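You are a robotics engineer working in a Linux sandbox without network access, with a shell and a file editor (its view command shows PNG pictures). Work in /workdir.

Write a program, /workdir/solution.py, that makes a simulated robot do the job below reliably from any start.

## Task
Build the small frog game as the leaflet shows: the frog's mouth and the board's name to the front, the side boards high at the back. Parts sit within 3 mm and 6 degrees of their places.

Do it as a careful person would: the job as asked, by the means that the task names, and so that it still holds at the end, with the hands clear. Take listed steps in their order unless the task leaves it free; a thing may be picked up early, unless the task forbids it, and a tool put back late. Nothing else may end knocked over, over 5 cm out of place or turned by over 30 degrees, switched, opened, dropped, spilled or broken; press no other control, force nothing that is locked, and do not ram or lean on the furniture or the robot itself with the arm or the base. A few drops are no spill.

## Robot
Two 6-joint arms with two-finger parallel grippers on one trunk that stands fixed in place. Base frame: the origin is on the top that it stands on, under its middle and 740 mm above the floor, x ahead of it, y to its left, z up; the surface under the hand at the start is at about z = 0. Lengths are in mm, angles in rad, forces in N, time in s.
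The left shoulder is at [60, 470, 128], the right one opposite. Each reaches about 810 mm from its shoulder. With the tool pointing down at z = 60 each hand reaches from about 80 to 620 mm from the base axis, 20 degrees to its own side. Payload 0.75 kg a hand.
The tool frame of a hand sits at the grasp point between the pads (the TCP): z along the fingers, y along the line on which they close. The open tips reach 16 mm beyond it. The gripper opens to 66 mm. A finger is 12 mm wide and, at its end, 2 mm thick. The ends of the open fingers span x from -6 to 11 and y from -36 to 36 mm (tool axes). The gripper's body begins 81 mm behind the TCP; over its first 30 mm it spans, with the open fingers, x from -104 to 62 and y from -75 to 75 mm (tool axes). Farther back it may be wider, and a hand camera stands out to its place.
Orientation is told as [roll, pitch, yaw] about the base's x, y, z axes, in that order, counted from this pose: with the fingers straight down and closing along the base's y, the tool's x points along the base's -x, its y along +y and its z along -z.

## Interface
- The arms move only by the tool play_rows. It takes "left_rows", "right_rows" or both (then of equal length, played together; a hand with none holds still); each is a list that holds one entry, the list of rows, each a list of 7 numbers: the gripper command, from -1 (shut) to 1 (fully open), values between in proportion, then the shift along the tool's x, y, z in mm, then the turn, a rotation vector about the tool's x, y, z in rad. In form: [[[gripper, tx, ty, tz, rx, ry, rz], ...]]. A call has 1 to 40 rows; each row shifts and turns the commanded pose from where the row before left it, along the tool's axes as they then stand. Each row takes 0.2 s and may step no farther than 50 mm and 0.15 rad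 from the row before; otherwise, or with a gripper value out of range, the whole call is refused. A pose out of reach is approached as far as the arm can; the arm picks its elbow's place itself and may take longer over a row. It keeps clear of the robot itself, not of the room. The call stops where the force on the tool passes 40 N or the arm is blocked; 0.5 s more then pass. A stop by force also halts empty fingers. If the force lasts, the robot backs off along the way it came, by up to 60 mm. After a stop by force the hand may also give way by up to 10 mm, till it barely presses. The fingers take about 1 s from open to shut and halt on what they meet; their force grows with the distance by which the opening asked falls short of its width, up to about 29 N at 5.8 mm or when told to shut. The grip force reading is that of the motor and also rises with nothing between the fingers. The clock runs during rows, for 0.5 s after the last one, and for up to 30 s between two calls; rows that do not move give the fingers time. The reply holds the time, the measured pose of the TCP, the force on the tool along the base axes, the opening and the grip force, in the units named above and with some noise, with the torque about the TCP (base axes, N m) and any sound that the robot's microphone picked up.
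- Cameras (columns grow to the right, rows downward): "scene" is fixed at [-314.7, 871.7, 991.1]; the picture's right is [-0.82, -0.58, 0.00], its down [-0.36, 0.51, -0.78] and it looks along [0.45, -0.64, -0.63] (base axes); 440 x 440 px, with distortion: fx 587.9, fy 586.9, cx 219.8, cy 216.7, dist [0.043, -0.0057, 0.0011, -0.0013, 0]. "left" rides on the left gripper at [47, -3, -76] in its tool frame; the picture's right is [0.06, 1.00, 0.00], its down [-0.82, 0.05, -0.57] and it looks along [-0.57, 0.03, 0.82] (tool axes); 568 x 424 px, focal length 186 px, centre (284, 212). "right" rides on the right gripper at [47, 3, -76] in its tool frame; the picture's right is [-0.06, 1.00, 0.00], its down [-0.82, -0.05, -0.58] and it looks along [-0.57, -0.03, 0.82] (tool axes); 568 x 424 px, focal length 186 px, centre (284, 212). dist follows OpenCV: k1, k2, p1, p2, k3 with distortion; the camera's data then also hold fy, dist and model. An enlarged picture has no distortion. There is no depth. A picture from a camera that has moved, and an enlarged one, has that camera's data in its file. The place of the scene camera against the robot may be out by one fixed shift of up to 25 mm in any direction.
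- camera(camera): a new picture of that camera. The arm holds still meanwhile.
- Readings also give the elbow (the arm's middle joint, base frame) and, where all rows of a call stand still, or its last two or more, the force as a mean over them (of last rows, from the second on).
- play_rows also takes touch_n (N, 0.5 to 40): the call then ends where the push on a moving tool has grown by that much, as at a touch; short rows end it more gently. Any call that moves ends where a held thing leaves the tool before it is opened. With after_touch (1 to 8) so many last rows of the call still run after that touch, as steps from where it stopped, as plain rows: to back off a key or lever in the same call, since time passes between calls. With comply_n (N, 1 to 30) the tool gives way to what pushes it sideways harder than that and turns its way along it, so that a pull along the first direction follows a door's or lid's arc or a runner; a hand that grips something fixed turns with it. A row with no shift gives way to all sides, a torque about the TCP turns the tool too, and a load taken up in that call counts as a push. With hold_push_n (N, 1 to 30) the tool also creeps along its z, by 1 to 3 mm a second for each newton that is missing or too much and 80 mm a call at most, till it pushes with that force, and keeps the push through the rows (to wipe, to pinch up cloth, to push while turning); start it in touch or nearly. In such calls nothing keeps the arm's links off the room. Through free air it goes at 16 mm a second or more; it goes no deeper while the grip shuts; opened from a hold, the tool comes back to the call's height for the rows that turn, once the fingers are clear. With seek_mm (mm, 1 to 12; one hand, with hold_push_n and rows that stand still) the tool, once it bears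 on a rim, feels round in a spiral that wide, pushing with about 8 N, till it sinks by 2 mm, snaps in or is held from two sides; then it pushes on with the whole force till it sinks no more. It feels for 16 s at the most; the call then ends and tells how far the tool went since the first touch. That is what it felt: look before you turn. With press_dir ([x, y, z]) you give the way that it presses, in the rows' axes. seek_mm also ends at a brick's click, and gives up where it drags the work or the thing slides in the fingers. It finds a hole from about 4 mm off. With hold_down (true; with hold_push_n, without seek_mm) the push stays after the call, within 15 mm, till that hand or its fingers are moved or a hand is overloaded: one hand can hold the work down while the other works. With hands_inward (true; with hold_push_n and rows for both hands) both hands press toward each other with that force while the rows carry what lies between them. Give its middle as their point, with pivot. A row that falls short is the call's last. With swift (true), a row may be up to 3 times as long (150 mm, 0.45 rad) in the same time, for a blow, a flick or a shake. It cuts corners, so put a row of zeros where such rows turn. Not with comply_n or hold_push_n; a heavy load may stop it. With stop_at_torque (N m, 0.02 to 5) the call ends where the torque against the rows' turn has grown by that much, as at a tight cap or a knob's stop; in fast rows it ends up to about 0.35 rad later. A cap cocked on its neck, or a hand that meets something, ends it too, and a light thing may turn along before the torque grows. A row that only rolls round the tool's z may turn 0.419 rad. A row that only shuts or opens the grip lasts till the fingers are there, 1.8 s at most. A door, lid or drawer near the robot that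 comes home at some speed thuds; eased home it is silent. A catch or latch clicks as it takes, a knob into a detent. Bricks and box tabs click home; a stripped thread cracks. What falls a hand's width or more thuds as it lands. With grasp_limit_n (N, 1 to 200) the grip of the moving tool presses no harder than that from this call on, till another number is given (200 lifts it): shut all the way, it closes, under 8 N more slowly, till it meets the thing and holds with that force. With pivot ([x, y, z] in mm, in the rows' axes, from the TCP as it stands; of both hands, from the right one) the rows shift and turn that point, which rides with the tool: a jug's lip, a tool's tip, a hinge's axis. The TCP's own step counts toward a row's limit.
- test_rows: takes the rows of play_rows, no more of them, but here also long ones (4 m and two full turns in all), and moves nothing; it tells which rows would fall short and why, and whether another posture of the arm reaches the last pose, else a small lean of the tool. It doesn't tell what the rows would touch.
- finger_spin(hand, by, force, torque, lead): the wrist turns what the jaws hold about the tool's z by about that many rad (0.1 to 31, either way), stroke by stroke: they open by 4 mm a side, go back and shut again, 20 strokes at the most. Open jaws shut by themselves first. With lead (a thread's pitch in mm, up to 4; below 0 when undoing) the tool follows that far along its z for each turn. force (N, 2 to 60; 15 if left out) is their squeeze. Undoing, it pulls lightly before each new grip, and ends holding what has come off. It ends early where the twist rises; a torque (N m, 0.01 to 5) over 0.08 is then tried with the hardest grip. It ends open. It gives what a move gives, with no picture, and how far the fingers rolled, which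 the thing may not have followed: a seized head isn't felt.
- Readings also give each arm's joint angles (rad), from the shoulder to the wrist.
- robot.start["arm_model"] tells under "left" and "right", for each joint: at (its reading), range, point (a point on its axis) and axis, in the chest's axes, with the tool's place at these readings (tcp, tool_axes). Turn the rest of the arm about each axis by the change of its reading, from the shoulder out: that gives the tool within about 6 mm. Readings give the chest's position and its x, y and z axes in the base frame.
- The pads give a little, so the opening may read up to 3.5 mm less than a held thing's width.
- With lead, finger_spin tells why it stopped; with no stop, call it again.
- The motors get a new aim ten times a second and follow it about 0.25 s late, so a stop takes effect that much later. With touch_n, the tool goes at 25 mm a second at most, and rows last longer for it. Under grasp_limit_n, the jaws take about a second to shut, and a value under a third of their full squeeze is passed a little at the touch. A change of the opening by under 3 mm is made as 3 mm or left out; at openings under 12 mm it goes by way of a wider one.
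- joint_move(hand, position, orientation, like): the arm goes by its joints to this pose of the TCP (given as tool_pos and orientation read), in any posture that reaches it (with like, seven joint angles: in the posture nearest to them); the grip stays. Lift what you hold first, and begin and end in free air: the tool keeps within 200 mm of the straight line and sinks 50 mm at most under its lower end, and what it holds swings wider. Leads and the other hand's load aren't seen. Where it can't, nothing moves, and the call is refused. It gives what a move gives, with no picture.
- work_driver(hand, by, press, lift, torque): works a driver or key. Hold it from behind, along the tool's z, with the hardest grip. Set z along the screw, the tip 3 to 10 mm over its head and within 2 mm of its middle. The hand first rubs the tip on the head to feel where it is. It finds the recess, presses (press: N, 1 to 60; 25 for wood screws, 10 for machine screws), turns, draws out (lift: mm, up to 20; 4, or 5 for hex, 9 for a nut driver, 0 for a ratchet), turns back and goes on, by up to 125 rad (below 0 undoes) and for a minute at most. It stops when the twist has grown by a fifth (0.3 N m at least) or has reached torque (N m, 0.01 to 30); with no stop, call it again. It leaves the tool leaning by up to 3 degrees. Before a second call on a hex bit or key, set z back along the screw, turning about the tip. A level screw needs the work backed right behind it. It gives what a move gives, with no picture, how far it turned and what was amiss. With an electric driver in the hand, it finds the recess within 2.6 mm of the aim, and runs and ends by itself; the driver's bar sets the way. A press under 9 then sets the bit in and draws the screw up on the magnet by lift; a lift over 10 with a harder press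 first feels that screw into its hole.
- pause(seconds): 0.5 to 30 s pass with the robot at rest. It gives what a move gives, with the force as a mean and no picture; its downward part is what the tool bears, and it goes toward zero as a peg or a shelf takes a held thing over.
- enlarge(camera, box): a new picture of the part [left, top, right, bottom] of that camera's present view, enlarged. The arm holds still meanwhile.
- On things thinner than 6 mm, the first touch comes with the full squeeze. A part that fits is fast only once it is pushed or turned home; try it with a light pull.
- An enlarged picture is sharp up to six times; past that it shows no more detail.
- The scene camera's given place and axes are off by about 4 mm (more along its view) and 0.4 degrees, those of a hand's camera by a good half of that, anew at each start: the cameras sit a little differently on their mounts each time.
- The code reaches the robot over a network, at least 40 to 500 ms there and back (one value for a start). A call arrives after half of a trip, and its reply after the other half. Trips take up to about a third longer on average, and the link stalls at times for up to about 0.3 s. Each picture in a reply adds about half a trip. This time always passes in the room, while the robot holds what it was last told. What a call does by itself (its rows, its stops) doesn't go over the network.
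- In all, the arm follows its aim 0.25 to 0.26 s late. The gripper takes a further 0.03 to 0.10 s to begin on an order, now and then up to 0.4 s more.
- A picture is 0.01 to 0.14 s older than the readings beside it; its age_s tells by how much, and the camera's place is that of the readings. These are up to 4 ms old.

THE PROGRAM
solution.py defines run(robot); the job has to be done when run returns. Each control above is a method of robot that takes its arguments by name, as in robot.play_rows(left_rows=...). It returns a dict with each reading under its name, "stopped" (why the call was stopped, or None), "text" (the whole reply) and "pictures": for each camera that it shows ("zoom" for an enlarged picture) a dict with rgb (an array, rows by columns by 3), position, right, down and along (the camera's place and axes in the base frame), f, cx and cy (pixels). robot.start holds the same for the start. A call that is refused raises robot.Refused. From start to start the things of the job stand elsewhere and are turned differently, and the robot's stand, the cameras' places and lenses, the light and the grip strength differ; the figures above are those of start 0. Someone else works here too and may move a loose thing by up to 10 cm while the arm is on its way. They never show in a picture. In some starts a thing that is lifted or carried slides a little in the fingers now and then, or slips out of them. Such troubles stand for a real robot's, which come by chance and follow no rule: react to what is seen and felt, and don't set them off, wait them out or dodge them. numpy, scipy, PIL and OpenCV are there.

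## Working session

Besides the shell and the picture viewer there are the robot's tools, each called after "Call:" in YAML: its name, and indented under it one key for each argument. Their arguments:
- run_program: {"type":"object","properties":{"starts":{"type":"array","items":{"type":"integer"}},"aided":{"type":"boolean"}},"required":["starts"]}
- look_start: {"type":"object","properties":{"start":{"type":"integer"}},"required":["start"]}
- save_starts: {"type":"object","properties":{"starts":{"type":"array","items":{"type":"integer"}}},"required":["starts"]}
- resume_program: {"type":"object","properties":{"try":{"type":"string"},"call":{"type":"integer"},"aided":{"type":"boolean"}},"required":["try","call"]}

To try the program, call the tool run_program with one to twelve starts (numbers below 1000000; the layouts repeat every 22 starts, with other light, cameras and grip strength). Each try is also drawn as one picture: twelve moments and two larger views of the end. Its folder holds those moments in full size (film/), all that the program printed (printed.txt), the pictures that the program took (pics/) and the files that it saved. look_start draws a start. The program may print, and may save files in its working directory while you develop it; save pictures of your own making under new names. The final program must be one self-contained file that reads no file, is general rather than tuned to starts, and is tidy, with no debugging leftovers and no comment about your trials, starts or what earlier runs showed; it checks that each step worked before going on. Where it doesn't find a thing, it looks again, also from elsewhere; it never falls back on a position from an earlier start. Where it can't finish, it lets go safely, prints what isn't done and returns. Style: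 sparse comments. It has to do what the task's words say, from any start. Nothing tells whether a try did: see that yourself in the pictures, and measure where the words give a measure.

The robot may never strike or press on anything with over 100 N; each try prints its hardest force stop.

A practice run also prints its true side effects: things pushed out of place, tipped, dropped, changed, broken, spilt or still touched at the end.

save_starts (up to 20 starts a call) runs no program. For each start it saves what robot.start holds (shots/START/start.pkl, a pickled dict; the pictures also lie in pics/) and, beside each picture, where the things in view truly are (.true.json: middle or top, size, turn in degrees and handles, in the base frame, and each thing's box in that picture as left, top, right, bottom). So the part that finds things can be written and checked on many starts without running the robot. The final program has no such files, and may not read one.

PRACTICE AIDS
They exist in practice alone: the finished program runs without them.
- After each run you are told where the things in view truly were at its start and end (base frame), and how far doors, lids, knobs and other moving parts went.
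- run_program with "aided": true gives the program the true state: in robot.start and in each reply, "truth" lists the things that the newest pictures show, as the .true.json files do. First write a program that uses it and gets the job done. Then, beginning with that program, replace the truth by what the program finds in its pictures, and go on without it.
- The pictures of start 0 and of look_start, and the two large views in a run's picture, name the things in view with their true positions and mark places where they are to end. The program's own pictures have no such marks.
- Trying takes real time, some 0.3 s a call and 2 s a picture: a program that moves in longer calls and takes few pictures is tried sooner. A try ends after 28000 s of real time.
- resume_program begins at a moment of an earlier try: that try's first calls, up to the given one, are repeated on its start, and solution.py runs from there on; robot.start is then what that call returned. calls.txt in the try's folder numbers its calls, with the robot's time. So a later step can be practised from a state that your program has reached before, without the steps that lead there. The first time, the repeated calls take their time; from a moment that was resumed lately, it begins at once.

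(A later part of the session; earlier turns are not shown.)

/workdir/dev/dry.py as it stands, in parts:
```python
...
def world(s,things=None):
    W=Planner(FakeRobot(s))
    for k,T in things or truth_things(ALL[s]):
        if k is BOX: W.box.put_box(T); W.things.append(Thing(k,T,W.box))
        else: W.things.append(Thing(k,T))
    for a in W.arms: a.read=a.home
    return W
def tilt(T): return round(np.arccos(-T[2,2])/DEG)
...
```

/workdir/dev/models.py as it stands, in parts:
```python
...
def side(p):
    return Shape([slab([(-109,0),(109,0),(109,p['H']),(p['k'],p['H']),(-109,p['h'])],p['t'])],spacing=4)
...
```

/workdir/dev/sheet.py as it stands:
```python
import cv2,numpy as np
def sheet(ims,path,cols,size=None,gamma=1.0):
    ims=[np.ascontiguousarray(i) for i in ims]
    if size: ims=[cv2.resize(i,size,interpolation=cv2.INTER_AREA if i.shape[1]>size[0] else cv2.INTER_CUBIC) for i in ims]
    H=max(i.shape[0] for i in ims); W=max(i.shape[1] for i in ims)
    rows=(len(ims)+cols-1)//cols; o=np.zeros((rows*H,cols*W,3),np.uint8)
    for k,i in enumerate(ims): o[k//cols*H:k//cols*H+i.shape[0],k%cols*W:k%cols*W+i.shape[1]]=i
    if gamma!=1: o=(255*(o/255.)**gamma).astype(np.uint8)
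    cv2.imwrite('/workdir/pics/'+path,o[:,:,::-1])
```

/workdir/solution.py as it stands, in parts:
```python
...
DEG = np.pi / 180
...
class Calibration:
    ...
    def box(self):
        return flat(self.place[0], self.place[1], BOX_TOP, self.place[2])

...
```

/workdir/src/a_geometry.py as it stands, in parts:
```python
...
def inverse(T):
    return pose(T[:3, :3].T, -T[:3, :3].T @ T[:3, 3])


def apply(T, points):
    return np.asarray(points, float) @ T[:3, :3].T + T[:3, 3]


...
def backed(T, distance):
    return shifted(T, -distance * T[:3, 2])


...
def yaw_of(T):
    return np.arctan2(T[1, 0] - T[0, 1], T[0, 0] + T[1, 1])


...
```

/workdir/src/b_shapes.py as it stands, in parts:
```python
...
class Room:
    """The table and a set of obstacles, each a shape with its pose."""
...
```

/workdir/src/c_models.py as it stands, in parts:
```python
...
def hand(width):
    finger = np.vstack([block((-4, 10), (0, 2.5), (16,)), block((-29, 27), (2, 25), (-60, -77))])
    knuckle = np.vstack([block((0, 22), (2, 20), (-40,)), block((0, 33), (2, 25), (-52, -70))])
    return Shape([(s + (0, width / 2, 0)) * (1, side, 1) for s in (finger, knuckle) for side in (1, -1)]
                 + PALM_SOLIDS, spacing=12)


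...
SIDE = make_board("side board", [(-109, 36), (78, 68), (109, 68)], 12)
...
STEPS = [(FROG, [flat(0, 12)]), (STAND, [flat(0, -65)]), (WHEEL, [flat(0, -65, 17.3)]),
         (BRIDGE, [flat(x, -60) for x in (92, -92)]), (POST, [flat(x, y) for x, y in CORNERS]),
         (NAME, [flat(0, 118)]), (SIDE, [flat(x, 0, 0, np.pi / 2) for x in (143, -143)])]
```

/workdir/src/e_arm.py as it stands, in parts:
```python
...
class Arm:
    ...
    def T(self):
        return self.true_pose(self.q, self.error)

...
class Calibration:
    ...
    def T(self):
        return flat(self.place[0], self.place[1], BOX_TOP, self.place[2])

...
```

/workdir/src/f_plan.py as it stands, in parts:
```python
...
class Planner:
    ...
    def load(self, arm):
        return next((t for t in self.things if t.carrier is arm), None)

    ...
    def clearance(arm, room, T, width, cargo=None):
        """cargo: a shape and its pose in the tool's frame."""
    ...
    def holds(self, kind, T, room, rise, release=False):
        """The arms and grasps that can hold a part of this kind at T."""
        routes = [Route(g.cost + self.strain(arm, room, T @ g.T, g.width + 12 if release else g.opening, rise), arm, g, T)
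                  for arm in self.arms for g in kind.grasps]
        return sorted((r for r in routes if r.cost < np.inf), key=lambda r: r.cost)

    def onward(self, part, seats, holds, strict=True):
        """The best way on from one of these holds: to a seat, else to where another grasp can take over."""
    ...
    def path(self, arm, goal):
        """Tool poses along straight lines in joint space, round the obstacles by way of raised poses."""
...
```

```bash
cd /workdir && cat src/f_plan.py dev/dry.py dev/lib.py dev/truth.py
```

```text
# ---------------------------------------------------------------- planning

APPROACH = 70.0
WAY_COST = np.array([1.0, 1.0, 1.0, 0.5, 0.5, 0.35])
LOOKS = np.array([turn(EZ * a) @ turn(EY * tilt * DEG) @ turn(EZ * (roll - a)) @ DOWN
                  for tilt, n in ((0, 1), (14, 6), (28, 12), (42, 18), (56, 24), (68, 24))
                  for a in np.arange(n) * 2 * np.pi / n for roll in np.arange(16) * np.pi / 8])


class Thing:
    """Something in the room; it may ride on a carrier, which is an arm or the box."""

    def __init__(self, kind, T=None, carrier=None):
        self.kind, self.seat = kind, None
        self.put(T, carrier)

    def put(self, T, carrier=None):
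        self.carrier = carrier
        self.local = T if carrier is None else inverse(carrier.T) @ T

    @property
    def T(self):
        return self.local if self.carrier is None else self.carrier.T @ self.local


class Route:
    """An arm's grasp and the pose that it takes the part to: a seat, a stop on the way, or the taker's hand."""

    def __init__(self, cost, arm, grasp, goal=None, seat=None, taker=None):
        self.cost, self.arm, self.grasp, self.goal, self.seat, self.taker = cost, arm, grasp, goal, seat, taker


def cheapest(routes):
    return min(routes, key=lambda r: r.cost, default=None)


class Planner:
    """Knows where things are, and finds grasps, stops on the way, viewpoints and free paths."""

    def __init__(self, robot):
        self.arms = [Arm(robot, "left"), Arm(robot, "right")]
        self.box = Calibration(self.arms)
        self.things = []

    def partner(self, arm):
        return self.arms[arm is self.arms[0]]

    def load(self, arm):
        return next((t for t in self.things if t.carrier is arm), None)

    def known(self, *skip):
        return [t for t in self.things if t.local is not None and t not in skip]

    def room(self, *skip, extra=()):
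        fixed = [(POLE, np.eye(4))] + [(FOOT, flat(*arm.shoulder[:2])) for arm in self.arms]
        return Room(fixed + [(t.kind.bulk, t.T) for t in self.known(*skip)] + list(extra))

    @staticmethod
    def clearance(arm, room, T, width, cargo=None):
        """cargo: a shape and its pose in the tool's frame."""
        (gripper, _), (_, fore), (_, upper) = arm.bodies(T, width)
        least = room.clearance(LINK, fore, room.clearance(gripper, T))
        least = min(least, LINK.distance(apply(inverse(upper) @ T, gripper.skin)).min() - 10)
        if cargo:
            shape, C = cargo[0], T @ cargo[1]
            own = LINK.distance(apply(inverse(upper) @ C, shape.skin)).min()
            least = min(own, room.clearance(shape, C, least))
        return least

    def strain(self, arm, room, T, opening, rise, strict=True):
        """How awkward it is to come to the tool pose T, and to rise from it; infinite if it can't be done."""
        poses = [T, shifted(T, rise * EZ), backed(T, APPROACH), backed(T, APPROACH / 2)]
        slack = min(arm.slack(P) for P in poses[:3])
        if T[2, 2] > -0.6 or slack < (0.17 if strict else 0.03):
            return np.inf
        least = 30
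        for P in poses:
            least = min(least, self.clearance(arm, room, P, opening))
            if least < (3 if strict else 0.5):
                return np.inf
        return 8 * max(0.5 - slack, 0) + 0.15 * max(12 - least, 0) + 6 * (1 + T[2, 2])

    def holds(self, kind, T, room, rise, release=False):
        """The arms and grasps that can hold a part of this kind at T."""
        routes = [Route(g.cost + self.strain(arm, room, T @ g.T, g.width + 12 if release else g.opening, rise), arm, g, T)
                  for arm in self.arms for g in kind.grasps]
        return sorted((r for r in routes if r.cost < np.inf), key=lambda r: r.cost)

    def onward(self, part, seats, holds, strict=True):
        """The best way on from one of these holds: to a seat, else to where another grasp can take over."""
        kind, room = part.kind, self.room(part)
        goals = [(self.box.T @ seat @ flat(0, 0, 0, 2 * np.pi * k / kind.turns), seat)
                 for seat in seats for k in range(kind.turns)]
        rise = kind.depth + 12
        routes = [Route(h.cost + self.strain(h.arm, room, goal @ h.grasp.T, h.grasp.width + 12, rise, strict),
                        h.arm, h.grasp, goal, seat) for h in holds for goal, seat in goals]
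        best = cheapest(r for r in routes if r.cost < np.inf)
        if best:
            return best
        takers = sorted((r for goal, _ in goals for r in self.holds(kind, goal, room, rise, True)), key=lambda r: r.cost)
        return (self.handover if kind in BOARDS else self.stopover)(part, room, holds, takers, strict)

    def route(self, part, seats):
        return self.onward(part, seats, self.holds(part.kind, part.T, self.room(part), 30))

    def stops(self, part, room):
        """Free poses on the box's top and on the table where the part can stand, those between the arms first."""
        base = part.kind.bulk.corners[part.kind.bulk.corners[:, 2] < 0.1]
        box = self.box.T
        spots = [apply(box, (x, y, 0)) for x in np.arange(-138, 139, 23) for y in np.arange(-112, 113, 22.4)]
        spots += [np.array([x, y, 0.0]) for x in range(90, 500, 50) for y in range(-400, 401, 50)]
        for spot in sorted(spots, key=lambda p: np.hypot(0.3 * (p[0] - 170), p[1])):
            for yaw in np.arange(12 // part.kind.turns) * np.pi / 6:
                T = flat(*spot, yaw)
                feet = apply(inverse(box) @ T, base)[:, :2]
                if spot[2] and ((np.abs(feet) > (152, 127)).any()
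                                or np.linalg.norm(feet[:, None] - HOLES, axis=2).min() < 21):
                    continue
                if room.clearance(part.kind.bulk, shifted(T, 9 * EZ)) > 8:
                    yield [T @ flat(0, 0, 0, 2 * np.pi * k / part.kind.turns) for k in range(part.kind.turns)]

    def stopover(self, part, room, holds, takers, strict):
        routes = []
        for poses in itertools.islice(self.stops(part, room), 400 if holds and takers else 0):
            bring = cheapest(Route(h.cost + self.strain(h.arm, room, T @ h.grasp.T, h.grasp.width + 12, 25, strict),
                                   h.arm, h.grasp, T) for h in holds[:8] for T in poses)
            if bring.cost < np.inf:
                bring.cost += 10 + min(t.cost + self.strain(t.arm, room, T @ t.grasp.T, t.grasp.opening, 30)
                                       for t in takers[:8] for T in poses)
            if bring.cost < np.inf:
                routes.append(bring)
                if len(routes) > 12:
                    break
        return cheapest(routes)

    def handover(self, part, room, holds, takers, strict):
        places = [flat(x, y, z, s * yaw * DEG) for z in (200, 240) for x in (200, 260, 320) for y in (-60, 0, 60)
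                  for yaw in (90, 60, 120) for s in (1, -1)]
        places = [T for T in places if room.clearance(part.kind.bulk, T) > 25]
        pairs = [(h, t) for h in holds for t in takers if h.arm is not t.arm]
        routes = []
        for h, t in sorted(pairs, key=lambda p: p[0].cost + p[1].cost):
            apart = min(Room([(hand(30), backed(h.grasp.T, a))]).clearance(hand(30), backed(t.grasp.T, b), table=False)
                        for a, b in ((0, 0), (0, APPROACH), (APPROACH, 0)))
            if apart < (28 if strict else 20):
                continue
            for T in places:
                A, B = T @ h.grasp.T, T @ t.grasp.T
                cost = self.strain(h.arm, room, A, 30, 0, strict) + self.strain(t.arm, room, B, 30, 0, strict)
                if cost < np.inf and self.clearance(t.arm, Room(h.arm.bodies(A, 30)), B, 30) > 18:
                    routes.append(Route(10 + h.cost + t.cost + cost, h.arm, h.grasp, T, taker=t))
            if len(routes) > 20:
                break
        return cheapest(routes)

    def viewpoint(self, arm, target, distance, wish, subject=None):
        """A free tool pose whose camera has the target in plain sight ahead; wish gives each orientation's cost."""
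        partner = self.partner(arm)
        room = self.room(extra=partner.bodies())
        blockers = [(t.kind.bulk, t.T) for t in self.known(subject)] + partner.bodies()[1:]
        now, choices = arm.q, []
        for R, scale in itertools.product(LOOKS, (1, 1.25)):
            T = pose(R, target - R @ (arm.mount[:3, 3] + EZ * distance * scale))
            slack = arm.slack(T)
            if slack > 0.12:
                effort = np.abs(joints(arm.shoulder, T) - now) @ WAY_COST
                choices.append((wish(R) + 0.1 * effort + scale + max(0.4 - slack, 0), T))
        for _, T in sorted(choices, key=lambda c: c[0]):
            eye = apply(T, arm.mount[:3, 3])
            if not any(shape.hides(apply(inverse(W), [target]), apply(inverse(W), eye), 0)[0] for shape, W in blockers):
                if self.clearance(arm, room, T, FULL_OPEN) > 28:
                    return T
        return None

    def path(self, arm, goal):
        """Tool poses along straight lines in joint space, round the obstacles by way of raised poses."""
        load, shoulder = self.load(arm), arm.shoulder
        cargo = load and (load.kind.bulk, load.local)
        width = max(arm.width, arm.opening)
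        room = self.room(load, extra=self.partner(arm).bodies())
        ends = [arm.T, goal]
        leeway = [self.clearance(arm, room, T, width, cargo) - 1.5 for T in ends]
        nodes = [joints(shoulder, T) for T in ends]
        for T in ends:
            inward = unit((shoulder - T[:3, 3]) * (1, 1, 0))
            for up, pull in itertools.product((0, 40, 90, 150, 220), (0, 70, 160, -90)):
                q = joints(shoulder, shifted(T, up * EZ + pull * inward))
                nodes += [np.clip(q, JOINT_LOW + 0.1, JOINT_HIGH - 0.1)] if up or pull else []
        nodes += [np.array([swing, lift, 1.5, 0, 1.6, roll]) for swing in np.linspace(nodes[0][0], nodes[1][0], 3)
                  for lift in (-0.45, 0) for roll in np.linspace(nodes[0][5], nodes[1][5], 3)]
        nodes = np.array(nodes)

        def stretch(i, j, pace):
            change = nodes[j] - nodes[i]
            length = np.linalg.norm(np.diff([forward(shoulder, nodes[i] + change * t)[:3, 3]
                                             for t in (0, 0.5, 1)], axis=0), axis=1).sum()
            n = int(max(length / pace, np.abs(change).max() * 290 / pace)) + 1
            return [forward(shoulder, nodes[i] + change * t) for t in eased(n)]

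        def free(T):
            margin = min(18, *(gap + 0.25 * np.linalg.norm(T[:3, 3] - end[:3, 3]) for gap, end in zip(leeway, ends)))
            return self.clearance(arm, room, T, width, cargo) > margin

        cost = np.abs(nodes[:, None] - nodes) @ WAY_COST + 0.25
        cost[:, [i for i in range(2, len(nodes)) if not free(forward(shoulder, nodes[i]))]] = 0
        passed = set()
        for _ in range(400):
            before = dijkstra(cost, indices=0, return_predecessors=True)[1]
            if before[1] < 0:
                break
            legs = [(before[1], 1)]
            while legs[0][0]:
                legs.insert(0, (before[legs[0][0]], legs[0][0]))
            for leg in legs:
                if leg not in passed and not all(map(free, stretch(*leg, 18))):
                    cost[leg] = 0
                    break
                passed.add(leg)
            else:
                return [T for leg in legs for T in stretch(*leg, 24 if load else 32)]
        raise Trouble(f"no free way for the {arm.side} arm")
import sys; sys.path.insert(0,'/workdir/dev')
from lib import *
def world(s,things=None):
    W=Planner(FakeRobot(s))
    for k,T in things or truth_things(ALL[s]):
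        if k is BOX: W.box.put_box(T); W.things.append(Thing(k,T,W.box))
        else: W.things.append(Thing(k,T))
    for a in W.arms: a.read=a.home
    return W
def tilt(T): return round(np.arccos(-T[2,2])/DEG)
def dry(W):
    out=[]
    def go(a,T):
        try: p=W.path(a,T); n=len(p)
        except Trouble as e: out.append('NOPATH'); n=0
        a.read=T; return n
    for kind,seats in STEPS:
        seats=list(seats)
        while seats:
            cand=[(W.route(t,seats),t) for t in W.things if t.kind is kind and t.seat is None]
            cand=[c for c in cand if c[0]]
            if not cand: out.append(f'NOROUTE {kind.name}'); break
            r,t=min(cand,key=lambda c:c[0].cost); a=r.arm; o=W.partner(a)
            if o.read is not o.home: go(o,o.home)
            T=t.T@r.grasp.T; a.opening=a.width=r.grasp.opening; go(a,backed(T,APPROACH)); a.read=T; t.put(t.T,a); a.opening=0; a.width=r.grasp.width; a.read=shifted(T,30*EZ)
            txt=f'{kind.name[:2]}{a.side[0].upper()}{tilt(T)}'
            if r.taker:
                go(a,r.goal@r.grasp.T); b=r.taker.arm; b.opening=b.width=30; B=r.goal@r.taker.grasp.T; go(b,backed(B,APPROACH)); b.read=B; t.put(t.T,b); b.opening=0;b.width=6; a.opening=a.width=30; a.read=backed(a.read,APPROACH); go(a,a.home)
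                txt+=f'>H{tilt(B)}({r.cost:.0f})'; a=b; r=W.onward(t,seats,[Route(0,b,r.taker.grasp)],False)
            T=r.goal@r.grasp.T; go(a,shifted(T,((kind.depth if r.seat is not None else 10)+12)*EZ))
            if kind in BOARDS:
                n=t.T[:3,1]; o=W.partner(a); V=W.viewpoint(o,apply(t.T,(0,0,25)),260,lambda R:3*(1-abs(R[:,2]@n))+2*abs(R[:,0]@t.T[:3,0]),t)
                txt+=f' w{np.arccos(abs(V[:3,2]@n))/DEG:.0f}' if V is not None else ' NOVIEW'
                if V is not None: go(o,V)
            a.read=T; t.put(r.goal,W.box); a.opening=a.width=r.grasp.width+12; a.read=backed(T,APPROACH)
            if r.seat is not None: t.seat=r.seat; seats=[s for s in seats if s is not r.seat]
            out.append(txt+('~' if r.seat is None else '')+f'({r.cost:.0f})')
    return out
if __name__=='__main__':
    for s in map(int,sys.argv[1:]):
        t0=time.time(); print(s,' '.join(dry(world(s))),f'{time.time()-t0:.0f}s',flush=True)
import glob,pickle,sys,json,time
for _f in sorted(glob.glob('/workdir/src/[a-x]_*.py')): exec(compile(open(_f).read(),_f,'exec'))
sys.path.insert(0,'/workdir/dev')
from sheet import sheet
np.set_printoptions(precision=2,suppress=True,linewidth=200)
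KINDS={k.name:k for k in (BOX,FROG,STAND,WHEEL,BRIDGE,POST,NAME,SIDE,HOLDER,LEAFLET)}
def draw(view,items,others=(),s=2,gamma=1.):
    im=cv2.resize(view.rgb,None,fx=s,fy=s,interpolation=cv2.INTER_CUBIC)
    if gamma!=1: im=(255*(im/255.)**gamma).astype(np.uint8)
    for shape,T in items:
        i=visible_edges(view,shape,T,others)
        if not len(i): continue
        uv,al,n=edge_frames(view,shape,T,i); off,tr=find_edges(view,uv,al,n,2)
        for p,o,t in zip(uv,off,tr):
            cv2.circle(im,tuple(np.round(((p+.5)*s-.5)*8).astype(int)),8,(0,255,255) if abs(o)<1.2 and t>.2 else (255,0,255),-1,cv2.LINE_AA,3)
    return im
def crop(view,shape,T,im,s=2,pad=15):
    uv=np.clip(view.project(apply(T,shape.corners)),0,view.size); a=np.maximum(uv.min(0)-pad,0); b=np.minimum(uv.max(0)+pad,view.size)
    a,b=(a*s).astype(int),(b*s).astype(int); return im[a[1]:b[1],a[0]:b[0]]
def outline(im,view,shape,T,s=2,col=(255,255,0)):
    m=cv2.resize(view.silhouette(shape,T),None,fx=s,fy=s,interpolation=cv2.INTER_NEAREST)
    cv2.drawContours(im,cv2.findContours(m,cv2.RETR_LIST,cv2.CHAIN_APPROX_NONE)[0],-1,col,1)
from scipy.spatial import cKDTree
def fitdims(build,P,free,data,rounds=5,reach=3,verbose=True,sig=[30,30,30,.2,.2,.2],ps=3.):
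    """data: list of [views,T,others]"""
    for it in range(rounds):
        S=build(P); key=lambda s:np.hstack([s.P,s.n1+s.n2,np.abs(s.tangent)]); D=[]
        for k in free:
            S2=build({**P,k:P[k]+.01}); d,j=cKDTree(key(S2)).query(key(S)); D.append(np.where(d[:,None]<.1,(S2.P[j]-S.P)/.01,0))
        D=np.array(D); H=np.eye(len(free))/ps**2; g=np.zeros(len(free)); sh=[]
        for d in data:
            f=refine(d[0],S,d[1],spread(*sig),d[2],(reach,2),d[1]); d[1]=T=f.T; sh.append(f.share)
            Hh=np.zeros((6+len(free),)*2); Hh[:6,:6]=np.diag(1/np.array(sig)**2); gg=np.zeros(6+len(free))
            for v in d[0]:
                i=visible_edges(v,S,T,d[2])
                if not len(i): continue
                uv,al,n=edge_frames(v,S,T,i); e,tr=find_edges(v,uv,al,n,reach); C=inverse(v.T)@T; Q=apply(C,S.P[i]); xy=Q[:,:2]/Q[:,2:]
                pull=np.column_stack([n,-np.sum(n*xy,1)])*v.f/Q[:,2:]@C[:3,:3]
                J=np.hstack([pull,np.cross(S.P[i],pull),np.einsum('knj,nj->nk',D[:,i],pull)]); w=tr/(1+(e/(reach*.4))**2/2)**2
                Hh+=J.T@(J*w[:,None]); gg+=J.T@(w*e)
            K=Hh[6:,:6]@np.linalg.inv(Hh[:6,:6]); H+=Hh[6:,6:]-K@Hh[:6,6:]; g+=gg[6:]-K@gg[:6]
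        dx=np.linalg.solve(H,g)
        for k,x in zip(free,dx): P[k]+=float(np.clip(x,-1.5,1.5))
    sd=np.sqrt(np.diag(np.linalg.inv(H)))
    if verbose: print('share',np.round(np.percentile(sh,[0,50,100]),2),' '.join(f'{k}={P[k]:.2f}({s:.2f})' for k,s in zip(free,sd)))
    return build(P)
ALL=pickle.load(open('/workdir/dev/truth.pkl','rb'))
exec(open('/workdir/dev/truth.py').read())
def fitto(i,w,h): k=min(w/i.shape[1],h/i.shape[0]); return cv2.resize(i,None,fx=k,fy=k,interpolation=cv2.INTER_AREA)
def fitsheet(data,S,name='a.png',cols=3,size=500,gamma=.7):
    sheet([fitto(crop(d[0][0],S,d[1],draw(d[0][0],[(S,d[1])],d[2],gamma=gamma)),size,size*.75) for d in data],name,cols)
class FakeRobot:
    def __init__(s,n): s.start=pickle.load(open(f'/workdir/shots/{n}/start.pkl','rb'))
def truth_things(ts):
    out=[]
    for t in ts:
        for key,k in (('game box',BOX),('iron frog',FROG),('stand',STAND),('wheel',WHEEL),('bridge',BRIDGE),('post',POST),('name',NAME),('side',SIDE),('holder',HOLDER),('leaflet',LEAFLET)):
            if key in t['name']:
                out.append((k,flat(*t['centre'][:2],70 if k is BOX else t['foot_top_z'][0],t['yaw']*DEG+(np.pi/2 if k is HOLDER else 0))@flat(0,5 if k is FROG else 0)))
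    return out
```

```bash
cd /workdir && cat dev/ex1.py && cat dev/build.sh; ls runs runs/008_start0 shots/0 shots/0/pics; python - <<'E'
import pickle
A=pickle.load(open('dev/truth.pkl','rb'))
for t in A[0]: print(t)
s=pickle.load(open('shots/0/start.pkl','rb'))
print(s.keys()); print({k:(v if k!='rgb' else v.shape) for k,v in s['pictures']['scene'].items()})
E
```

```text
import pickle,time
LOG=[]
def keep(tag,arm,view,**k): LOG.append(dict(tag=tag,side=arm.side,rgb=view.rgb,f=view.f,centre=view.centre,T=view.T,tool=arm.tool,width=arm.width,**k))
def see_box(cal,arm):
    v=arm.look(); eye=v.T[:3,3]; d=cal.doubt(arm); wide=d[:3].max()>3
    gs=[pose(turn(v.T[:3,2]*a),eye-turn(v.T[:3,2]*a)@eye)@shifted(cal.box,[0,0,dz]) for a in ((-.08,-.04,0,.04,.08) if wide else (0,)) for dz in ((-8,0,8) if wide else (0,))]
    f=search([v],BOX,gs,[30,30,30,.2,.2,.2],arm.fingers(),35 if wide else 10,6,(8,6,4,3,2,2))
    d0=difference(cal.box,f.T); ok=f.share>.6 and cal.update(arm,inverse(v.T)@f.T,f.cov)
    print(arm.side,'box %.2f %d'%(f.share,f.count),ok,np.round(d0[:3],1),np.round(d0[3:]/DEG,2),np.round(d[:3],1)); keep('box',arm,v,fit=f.T)
    return f
def go(arm,T):
    arm.follow(sweep(arm,arm.tool,T)); o=difference(T,arm.tool); print('  go',np.round(o[:3],1),np.round(o[3:]/DEG,1))
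def run(robot):
    try: main(robot)
    finally: pickle.dump(LOG,open('log.pkl','wb'))
def main(robot):
    t0=time.time()
    L,R=Arm(robot,'left'),Arm(robot,'right'); cal=Calibration([L,R]); TR={}
    for t in robot.start['truth']: TR.setdefault(t['name'].split()[-2 if 'board' in t['name'].split()[-1] else -1],flat(*t['centre'][:2],t['foot_top_z'][0],t['yaw']*DEG))
    cal.put_box(TR['box']); park={a:pose(DOWN,[300,a.shoulder[1],260]) for a in (L,R)}
    for a in (L,R): go(a,park[a])
    for a in (L,R):
        s=np.sign(a.shoulder[1]); c=cal.box[:3,3]
        for dx,dy,z,yaw,tilt in ((-40,100,230,-.9,0),(30,90,170,-2.2,.2),(-90,40,170,.5,.3),(-20,60,200,-1,.5)):
            p=np.array([c[0]+dx,c[1]+s*dy,z]); az=np.arctan2(*(p-a.shoulder)[1::-1])
            go(a,pose(turn(EZ*az)@turn(-EY*tilt)@turn(EZ*(s*yaw-az))@DOWN,p)); see_box(cal,a)
        go(a,park[a]); print(np.round(a.error,3),np.round(a.friction.state.T*1e3,1))
    print('real',time.time()-t0)
    side=lambda s,spin=0:turn(EX*s*80*DEG)@turn(EZ*(s*np.pi/2+spin))@DOWN
    watch=pose(side(-1),[300,120,270]); print('slack',L.slack(watch)); go(L,watch)
    G=dict(frog=(flat(0,4,27,np.pi/2),66),stand=(flat(28,0,36,np.pi/2),30),wheel=(flat(0,0,18,0),50),bridge=(flat(0,0,36,0),40),post=(flat(0,0,58,0),46))
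    for n,(g,w) in G.items():
        P=TR[n]; S=SHAPES[n]
        cands=[P@g@flat(0,0,0,k*np.pi)@pose(DOWN) for k in (0,1)]; T=max(cands,key=R.slack); g=inverse(P)@T
        go(R,pose(R.tool[:3,:3],[*R.tool[:2,3],250])); R.grip(w); go(R,shifted(T,[0,0,170])); R.line(shifted(T,[0,0,70]))
        v=R.look_at(apply(P,S.corners),15); f=search([v],S,[P@flat(0,0,0,a) for a in (-.03,0,.03)],[10,10,3,.02,.02,.1],R.fingers(),50,6,(8,5,3,2,2))
        d=difference(P,f.T); print(n,'fit %.2f %d'%(f.share,f.count),np.round(d[:3],1),np.round(d[3:]/DEG,1)); keep(n,R,v,fit=f.T)
        T=flat(*f.T[:3,3],yaw_of(f.T))@g; R.line(shifted(T,[0,0,25])); R.settle(shifted(T,[0,0,25])); R.line(T,6); print(' at',np.round(difference(T,R.tool)[:3],1)); R.settle(T)
        held=inverse(R.tool)@f.T; R.grip(0); print(' width',R.width)
        keep(n+' gripped',R,R.look_at(apply(R.tool@held,S.corners),10),fit=R.tool@held); print(R.force)
        try: R.line(shifted(T,[0,0,100]),8)
        except Stopped as e: print(e,R.width); R.grip(w); R.line(shifted(T,[0,0,100])); continue
        print(R.force)
        v=R.look_at(apply(R.tool@held,S.corners),10); f=search([v],S,[R.tool@held],[3,3,3,.1,.1,.1],R.fingers(),25,6,(8,5,3,2,2)); d=difference(R.tool@held,f.T)
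        print(n,'held %.2f %d'%(f.share,f.count),np.round(d[:3],1),np.round(d[3:]/DEG,1),R.width); keep(n+' held',R,v,fit=f.T); held=inverse(R.tool)@f.T
        up=shifted(T,[0,0,200]); R.line(up)
        for Tv in (pose(turn(EZ*np.pi/2)@DOWN,[300,-20,300]),pose(turn(EZ*0)@DOWN,[300,-20,300]),pose(side(1),[300,-50,310])):
            go(R,Tv); keep(n+' seen',L,L.look_at(apply(R.tool@held,S.corners),12),fit=R.tool@held,other=R.tool,ow=R.width)
        go(R,pose(DOWN,[300,-150,280])); go(R,up); R.line(shifted(T,[0,0,15])); R.line(shifted(T,[0,0,-2]),4,free=False); R.relax(); R.grip(w); R.line(shifted(T,[0,0,100]))
    go(R,park[R]); go(L,pose(DOWN,[300,300,280])); go(L,park[L])
    watch=pose(side(1),[300,-100,290]); go(R,watch)
    for n,h in (('name',100),('side',50)):
        P=TR[n]; S=SHAPES[n]; T=max([P@flat(0,0,h,k*np.pi)@pose(DOWN) for k in (0,1)],key=L.slack); L.grip(30); go(L,shifted(T,[0,0,150])); L.line(shifted(T,[0,0,50])); keep(n,L,L.look(),fit=P)
        L.line(T,8); L.settle(T); held=inverse(L.tool)@P; L.grip(0); print(n,L.width); L.line(shifted(T,[0,0,30]),6); up=shifted(T,[0,0,190]); L.line(up); keep(n+' held',L,L.look(),fit=L.tool@held)
        for yaw in (0,.5):
            go(L,pose(turn(EZ*yaw)@DOWN,[300,150,340])); keep(n+' seen',R,R.look_at(apply(L.tool@held,S.corners),12),fit=L.tool@held,other=L.tool,ow=L.width)
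        go(L,up); L.line(shifted(T,[0,0,25])); L.settle(shifted(T,[0,0,25])); L.line(shifted(T,[0,0,-2]),4,free=False); L.relax(); L.grip(30); L.line(up)
    print('real',time.time()-t0)
    pickle.dump(LOG,open('log.pkl','wb'))
runs:
002_start1
003_start6
004_start6
005_start6
006_start0
006_start7
006_start9
007_start0
008_start0

runs/008_start0:
calls.txt
film
film.png
log.pkl
pics
printed.txt
solution.py

shots/0:
pics
start.pkl

shots/0/pics:
000_left.json
000_left.png
000_left.true.json
000_right.json
000_right.png
000_right.true.json
000_scene.json
000_scene.png
000_scene.true.json
{'name': 'frog game box', 'centre': [247.0, 73.0, 44.0], 'size': [320.0, 270.0, 88.0], 'yaw': -83.0, 'tilt': 0, 'foot_top_z': [0.0, 88.0], 'box': [156, 0, 509, 207]}
{'name': 'grooved corner post', 'centre': [391.0, -274.0, 35.0], 'size': [26.0, 26.0, 70.0], 'yaw': 93.0, 'tilt': 0, 'foot_top_z': [0.0, 70.0], 'box': [65, 173, 125, 197]}
{'name': 'grooved corner post', 'centre': [294.0, -349.0, 35.0], 'size': [26.0, 26.0, 70.0], 'yaw': -101.0, 'tilt': 0, 'foot_top_z': [0.0, 70.0], 'box': [0, 107, 43, 139]}
{'name': 'grooved corner post', 'centre': [347.0, -326.0, 35.0], 'size': [26.0, 26.0, 70.0], 'yaw': 46.0, 'tilt': 0, 'foot_top_z': [0.0, 70.0], 'box': [4, 143, 80, 184]}
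{'name': 'grooved corner post', 'centre': [49.0, -306.0, 35.0], 'size': [26.0, 26.0, 70.0], 'yaw': -89.0, 'tilt': 0, 'foot_top_z': [0.0, 70.0]}
{'name': 'green name board', 'centre': [311.0, 398.0, 60.0], 'size': [268.0, 6.0, 108.0], 'yaw': 20.0, 'tilt': 0, 'foot_top_z': [6.0, 114.0], 'box': [500, 37, 568, 217]}
{'name': 'red side board', 'centre': [328.0, 353.0, 40.0], 'size': [218.0, 6.0, 68.0], 'yaw': 20.0, 'tilt': 0, 'foot_top_z': [6.0, 74.0], 'box': [471, 77, 527, 217]}
{'name': 'red side board', 'centre': [344.0, 308.0, 40.0], 'size': [218.0, 6.0, 68.0], 'yaw': 20.0, 'tilt': 0, 'foot_top_z': [6.0, 74.0], 'box': [438, 91, 483, 211]}
{'name': 'green iron frog', 'centre': [303.0, -185.0, 30.0], 'size': [78.0, 57.0, 60.0], 'yaw': -58.0, 'tilt': 0, 'foot_top_z': [0.0, 60.0], 'box': [104, 100, 180, 158]}
{'name': 'black mill stand', 'centre': [467.0, -374.0, 22.0], 'size': [92.0, 46.0, 43.0], 'yaw': 150.0, 'tilt': 0, 'foot_top_z': [0.0, 43.0]}
{'name': 'brass paddle wheel', 'centre': [477.0, -235.0, 15.0], 'size': [72.0, 30.0, 30.0], 'yaw': -145.0, 'tilt': 0, 'foot_top_z': [0.0, 30.0], 'box': [147, 223, 168, 239]}
{'name': 'black iron bridge', 'centre': [170.0, -218.0, 19.0], 'size': [66.0, 18.0, 39.0], 'yaw': 119.0, 'tilt': 0, 'foot_top_z': [0.0, 39.0], 'box': [36, 0, 70, 27]}
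{'name': 'black iron bridge', 'centre': [165.0, -360.0, 19.0], 'size': [66.0, 18.0, 39.0], 'yaw': 20.0, 'tilt': 0, 'foot_top_z': [0.0, 39.0]}
{'name': 'frog game leaflet', 'centre': [591.0, 104.0, 133.0], 'size': [420.0, 193.0, 265.0], 'yaw': -85.0, 'tilt': 0, 'foot_top_z': [0.0, 265.0], 'box': [198, 224, 444, 424]}
{'name': 'wooden board holder', 'centre': [328.0, 353.0, 10.0], 'size': [124.0, 120.0, 20.0], 'yaw': -70.0, 'tilt': 0, 'foot_top_z': [0.0, 20.0], 'box': [431, 106, 528, 196]}
dict_keys(['stopped', 'text', 'time', 'left_tool_pos', 'left_orientation', 'left_wrist_force', 'left_torque', 'left_grip_width', 'left_finger_force', 'left_joint angles', 'left_elbow', 'right_tool_pos', 'right_orientation', 'right_wrist_force', 'right_torque', 'right_grip_width', 'right_finger_force', 'right_joint angles', 'right_elbow', 'chest position', 'chest axes', 'pictures', 'arm_model'])
{'position': array([-314.7,  871.7,  991.1]), 'right': array([-0.8177, -0.5756,  0.    ]), 'down': array([-0.3619,  0.5142, -0.7776]), 'along': array([ 0.4476, -0.6359, -0.6288]), 'f': 587.9, 'cx': 219.8, 'cy': 216.7, 'fy': 586.9, 'dist': array([ 0.043 , -0.0057,  0.0011, -0.0013,  0.    ]), 'model': 'radial', 'age_s': 0.074, 'rgb': (440, 440, 3)}cat: dev/build.sh: No such file or directory
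```

View /workdir/start0/pics/000_scene.png

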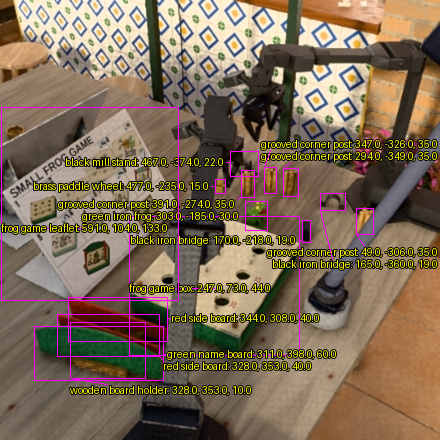

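```bash
cd /workdir && cat > dev/dbg1.py <<'E'
import sys; sys.path.insert(0,'/workdir/dev')
from dry import *
for s in map(int,sys.argv[1:]):
    W=world(s); B=W.box.T
    for kind,seats in STEPS[:-1]:
        for t,seat in zip([t for t in W.things if t.kind is kind],seats): t.put(B@seat,W.box); t.seat=seat
    print('start',s,'box',B[:2,3],round(yaw_of(B)/DEG))
    for t in W.things:
        if t.kind is SIDE:
            room=W.room(t); H=W.holds(SIDE,t.T,room,30)
            e=apply(inverse(B)@t.T,SIDE.ends)[:,:2]
            print('  board',t.T[:2,3],round(yaw_of(t.T)/DEG),'ends in box',e.ravel().round(),'holds',len(H),[(h.arm.side[0],round(h.grasp.T[0,3]),tilt(t.T@h.grasp.T),round(h.cost,1)) for h in H[:4]])
            for seat in STEPS[-1][1]:
                r=W.onward(t,[seat],H)
                tk=W.holds(SIDE,B@seat,room,82,True)
                print('     seat',(B@seat)[:2,3].round(),r and (r.arm.side,round(r.cost,1),bool(r.taker)),'takers',len(tk),[(h.arm.side[0],round(h.grasp.T[0,3]),tilt(B@seat@h.grasp.T)) for h in tk[:3]])
E
python dev/dbg1.py 3 8 10 11 & python dev/dbg1.py 13 18 19 > /tmp/o2; wait; cat /tmp/o2
```

```text
start 3 box [273.  43.] -85
  board [234. 308.] 0 ends in box [-277. -124. -258.   93.] holds 51 [('l', 14, 0, np.float64(0.0)), ('l', 10, 0, np.float64(0.0)), ('l', 44, 0, np.float64(0.4)), ('l', 14, 15, np.float64(0.5))]
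     seat [285. -99.] ('left', np.float64(16.2), True) takers 42 [('r', 14, 0), ('r', 10, 0), ('r', 44, 0)]
     seat [261. 185.] ('left', np.float64(0.0), False) takers 49 [('l', 14, 0), ('l', 10, 0), ('l', 44, 0)]
  board [234. 260.] 0 ends in box [-229. -129. -210.   89.] holds 34 [('l', 14, 0, np.float64(0.0)), ('l', 10, 0, np.float64(0.0)), ('l', 44, 0, np.float64(0.4)), ('l', 40, 0, np.float64(0.4))]
     seat [285. -99.] None takers 42 [('r', 14, 0), ('r', 10, 0), ('r', 44, 0)]
     seat [261. 185.] ('left', np.float64(0.0), False) takers 49 [('l', 14, 0), ('l', 10, 0), ('l', 44, 0)]
start 8 box [357.  25.] -92
  board [284. 305.] -20 ends in box [-311. -186. -244.   21.] holds 30 [('l', 14, 0, np.float64(0.0)), ('l', 44, 0, np.float64(0.4)), ('l', 14, 15, np.float64(0.5)), ('l', 14, 15, np.float64(0.7))]
     seat [ 352. -118.] ('left', np.float64(16.3), True) takers 40 [('r', 14, 0), ('r', 10, 0), ('r', -16, 0)]
     seat [362. 168.] ('left', np.float64(0.0), False) takers 42 [('l', 14, 0), ('l', 10, 0), ('l', 44, 0)]
  board [267. 260.] -20 ends in box [-265. -202. -198.    6.] holds 12 [('l', 44, 15, np.float64(1.0)), ('l', 74, 0, np.float64(1.8)), ('l', -20, 15, np.float64(1.8)), ('l', -16, 15, np.float64(1.9))]
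     seat [ 352. -118.] None takers 40 [('r', 14, 0), ('r', 10, 0), ('r', -16, 0)]
     seat [362. 168.] ('left', np.float64(2.0), False) takers 42 [('l', 14, 0), ('l', 10, 0), ('l', 44, 0)]
start 10 box [333.  31.] -92
  board [321. 296.] -19 ends in box [-296. -125. -233.   83.] holds 26 [('l', 14, 0, np.float64(0.0)), ('l', 44, 0, np.float64(0.4)), ('l', 14, 15, np.float64(0.5)), ('l', 14, 15, np.float64(0.6))]
     seat [ 328. -112.] ('left', np.float64(16.3), True) takers 42 [('r', 14, 0), ('r', 10, 0), ('r', -16, 0)]
     seat [338. 174.] ('left', np.float64(0.0), False) takers 44 [('l', 14, 0), ('l', 10, 0), ('l', 44, 0)]
  board [306. 251.] -19 ends in box [-251. -139. -187.   70.] holds 31 [('l', 14, 0, np.float64(0.0)), ('l', 44, 0, np.float64(0.8)), ('l', 44, 15, np.float64(0.9)), ('l', -16, 0, np.float64(1.4))]
     seat [ 328. -112.] None takers 42 [('r', 14, 0), ('r', 10, 0), ('r', -16, 0)]
     seat [338. 174.] ('left', np.float64(0.0), False) takers 44 [('l', 14, 0), ('l', 10, 0), ('l', 44, 0)]
start 11 box [350.  27.] -89
  board [294. 305.] -3 ends in box [-287. -160. -271.   58.] holds 45 [('l', 14, 0, np.float64(0.0)), ('l', 44, 0, np.float64(0.4)), ('l', 14, 15, np.float64(0.5)), ('l', 10, 15, np.float64(0.5))]
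     seat [ 352. -116.] ('left', np.float64(16.3), True) takers 39 [('r', 14, 0), ('r', 10, 0), ('r', -16, 0)]
     seat [348. 170.] ('left', np.float64(0.0), False) takers 44 [('l', 14, 0), ('l', 10, 0), ('l', 44, 0)]
  board [292. 257.] -3 ends in box [-239. -163. -223.   55.] holds 50 [('l', 14, 0, np.float64(0.0)), ('l', 10, 0, np.float64(0.2)), ('l', 44, 0, np.float64(0.4)), ('l', 14, 15, np.float64(0.7))]
     seat [ 352. -116.] ('left', np.float64(16.3), True) takers 39 [('r', 14, 0), ('r', 10, 0), ('r', -16, 0)]
     seat [348. 170.] ('left', np.float64(0.0), False) takers 44 [('l', 14, 0), ('l', 10, 0), ('l', 44, 0)]
start 13 box [355.  11.] -92
  board [358. 304.] -9 ends in box [-306. -115. -280.  101.] holds 33 [('l', 14, 0, np.float64(0.0)), ('l', 44, 0, np.float64(0.4)), ('l', 14, 15, np.float64(0.5)), ('l', 14, 15, np.float64(0.6))]
     seat [ 350. -132.] ('left', np.float64(16.4), True) takers 42 [('r', 14, 0), ('r', 10, 0), ('r', -16, 0)]
     seat [360. 154.] ('left', np.float64(0.0), False) takers 41 [('l', 14, 0), ('l', 10, 0), ('l', 44, 0)]
  board [350. 257.] -9 ends in box [-259. -122. -232.   95.] holds 39 [('l', 14, 0, np.float64(0.0)), ('l', 44, 0, np.float64(0.4)), ('l', 14, 15, np.float64(0.6)), ('l', 14, 15, np.float64(0.7))]
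     seat [ 350. -132.] None takers 42 [('r', 14, 0), ('r', 10, 0), ('r', -16, 0)]
     seat [360. 154.] ('left', np.float64(0.0), False) takers 41 [('l', 14, 0), ('l', 10, 0), ('l', 44, 0)]
start 18 box [343.   7.] -86
  board [340. 286.] -2 ends in box [-290.  -92. -267.  125.] holds 46 [('l', 14, 0, np.float64(0.0)), ('l', 44, 0, np.float64(0.4)), ('l', 14, 15, np.float64(0.5)), ('l', 10, 15, np.float64(0.5))]
     seat [ 353. -136.] ('left', np.float64(16.3), True) takers 40 [('r', 14, 0), ('r', 10, 0), ('r', -16, 0)]
     seat [333. 150.] ('left', np.float64(0.0), False) takers 46 [('l', 14, 0), ('l', 10, 0), ('l', 44, 0)]
  board [338. 238.] -2 ends in box [-242.  -97. -219.  120.] holds 38 [('l', 14, 0, np.float64(0.0)), ('l', 10, 0, np.float64(0.4)), ('l', 44, 0, np.float64(0.4)), ('l', 14, 15, np.float64(0.6))]
     seat [ 353. -136.] None takers 40 [('r', 14, 0), ('r', 10, 0), ('r', -16, 0)]
     seat [333. 150.] ('left', np.float64(0.0), False) takers 46 [('l', 14, 0), ('l', 10, 0), ('l', 44, 0)]
start 19 box [226.  53.] 3
  board [365. 328.] -27 ends in box [ 59. 322. 248. 213.] holds 18 [('l', 14, 0, np.float64(0.0)), ('l', 44, 0, np.float64(0.4)), ('l', 14, 15, np.float64(0.5)), ('l', 14, 15, np.float64(0.6))]
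     seat [369.  60.] ('left', np.float64(0.7), False) takers 33 [('l', 14, 15), ('l', 10, 15), ('l', 40, 0)]
     seat [83. 46.] None takers 33 [('l', 10, 0), ('l', 40, 0), ('l', -20, 0)]
  board [343. 285.] -27 ends in box [ 35. 280. 223. 171.] holds 7 [('l', 14, 15, np.float64(0.6)), ('l', -16, 0, np.float64(1.1)), ('l', 14, 0, np.float64(1.2)), ('l', -16, 15, np.float64(1.8))]
     seat [369.  60.] ('left', np.float64(1.8), False) takers 33 [('l', 14, 15), ('l', 10, 15), ('l', 40, 0)]
     seat [83. 46.] None takers 33 [('l', 10, 0), ('l', 40, 0), ('l', -20, 0)]
```

```bash
cd /workdir && cat > dev/dbg2.py <<'E'
import sys; sys.path.insert(0,'/workdir/dev')
from dry import *
def name(g): return (round(g.T[0,3]), int(np.sign(g.T[0,0])), round(np.arcsin(g.T[0,2])/DEG))
rows=[]
for a in SIDE.grasps:
    for b in SIDE.grasps:
        if a.T[0,3]<b.T[0,3]:
            ap=min(Room([(hand(30), backed(a.T, p))]).clearance(hand(30), backed(b.T, q), table=False) for p, q in ((0, 0), (0, APPROACH), (APPROACH, 0)))
            if ap>=15: rows.append((round(a.cost+b.cost,1),name(a),name(b),round(ap)))
rows.sort()
print(len(rows))
for r in rows[:50]: print(r)
E
python dev/dbg2.py
```

```text
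132
(np.float64(2.6), (-20, 1, 28), (40, 1, -28), 16)
(np.float64(2.6), (-20, 1, 28), (44, -1, -28), 22)
(np.float64(2.9), (-20, 1, 15), (44, -1, -40), 22)
(np.float64(2.9), (-20, 1, 40), (40, 1, -15), 16)
(np.float64(2.9), (-20, 1, 40), (44, -1, -15), 21)
(np.float64(2.9), (-16, -1, 40), (44, -1, -15), 16)
(np.float64(3.1), (-50, 1, 0), (44, -1, -28), 18)
(np.float64(3.1), (-20, 1, 0), (74, -1, -28), 18)
(np.float64(3.3), (-50, 1, 15), (44, -1, -28), 30)
(np.float64(3.3), (-50, 1, 28), (40, 1, -15), 18)
(np.float64(3.3), (-50, 1, 28), (44, -1, -15), 30)
(np.float64(3.3), (-20, 1, 15), (74, -1, -28), 30)
(np.float64(3.3), (-20, 1, 28), (70, 1, -15), 18)
(np.float64(3.3), (-20, 1, 28), (74, -1, -15), 30)
(np.float64(3.5), (-50, 1, 28), (10, 1, -28), 16)
(np.float64(3.5), (-50, 1, 28), (14, -1, -28), 22)
(np.float64(3.5), (-20, 1, 28), (40, 1, -40), 27)
(np.float64(3.5), (-20, 1, 28), (44, -1, -40), 26)
(np.float64(3.5), (-20, 1, 40), (40, 1, -28), 29)
(np.float64(3.5), (-20, 1, 40), (44, -1, -28), 27)
(np.float64(3.5), (-16, -1, 28), (44, -1, -40), 22)
(np.float64(3.5), (-16, -1, 40), (44, -1, -28), 27)
(np.float64(3.5), (10, 1, 28), (70, 1, -28), 16)
(np.float64(3.5), (10, 1, 28), (74, -1, -28), 22)
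(np.float64(3.8), (-50, 1, 0), (74, -1, -15), 20)
(np.float64(3.8), (-50, 1, 15), (14, -1, -40), 22)
(np.float64(3.8), (-50, 1, 15), (74, -1, 0), 20)
(np.float64(3.8), (-50, 1, 40), (10, 1, -15), 16)
(np.float64(3.8), (-50, 1, 40), (14, -1, -15), 21)
(np.float64(3.8), (-46, -1, 40), (14, -1, -15), 16)
(np.float64(3.8), (10, 1, 15), (74, -1, -40), 22)
(np.float64(3.8), (10, 1, 40), (70, 1, -15), 16)
(np.float64(3.8), (10, 1, 40), (74, -1, -15), 21)
(np.float64(3.8), (14, -1, 40), (74, -1, -15), 16)
(np.float64(4.0), (-50, 1, 0), (44, -1, -40), 30)
(np.float64(4.0), (-50, 1, 28), (40, 1, -28), 30)
(np.float64(4.0), (-50, 1, 28), (44, -1, -28), 30)
(np.float64(4.0), (-50, 1, 40), (44, -1, 0), 25)
(np.float64(4.0), (-46, -1, 28), (44, -1, -28), 21)
(np.float64(4.0), (-20, 1, 0), (74, -1, -40), 30)
(np.float64(4.0), (-20, 1, 28), (70, 1, -28), 30)
(np.float64(4.0), (-20, 1, 28), (74, -1, -28), 30)
(np.float64(4.0), (-20, 1, 40), (74, -1, 0), 25)
(np.float64(4.0), (-16, -1, 28), (74, -1, -28), 21)
(np.float64(4.1), (-50, 1, 15), (70, 1, -15), 16)
(np.float64(4.1), (-50, 1, 15), (74, -1, -15), 30)
(np.float64(4.2), (-50, 1, 15), (40, 1, -40), 30)
(np.float64(4.2), (-50, 1, 15), (44, -1, -40), 30)
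(np.float64(4.2), (-50, 1, 40), (40, 1, -15), 29)
(np.float64(4.2), (-50, 1, 40), (44, -1, -15), 30)
```

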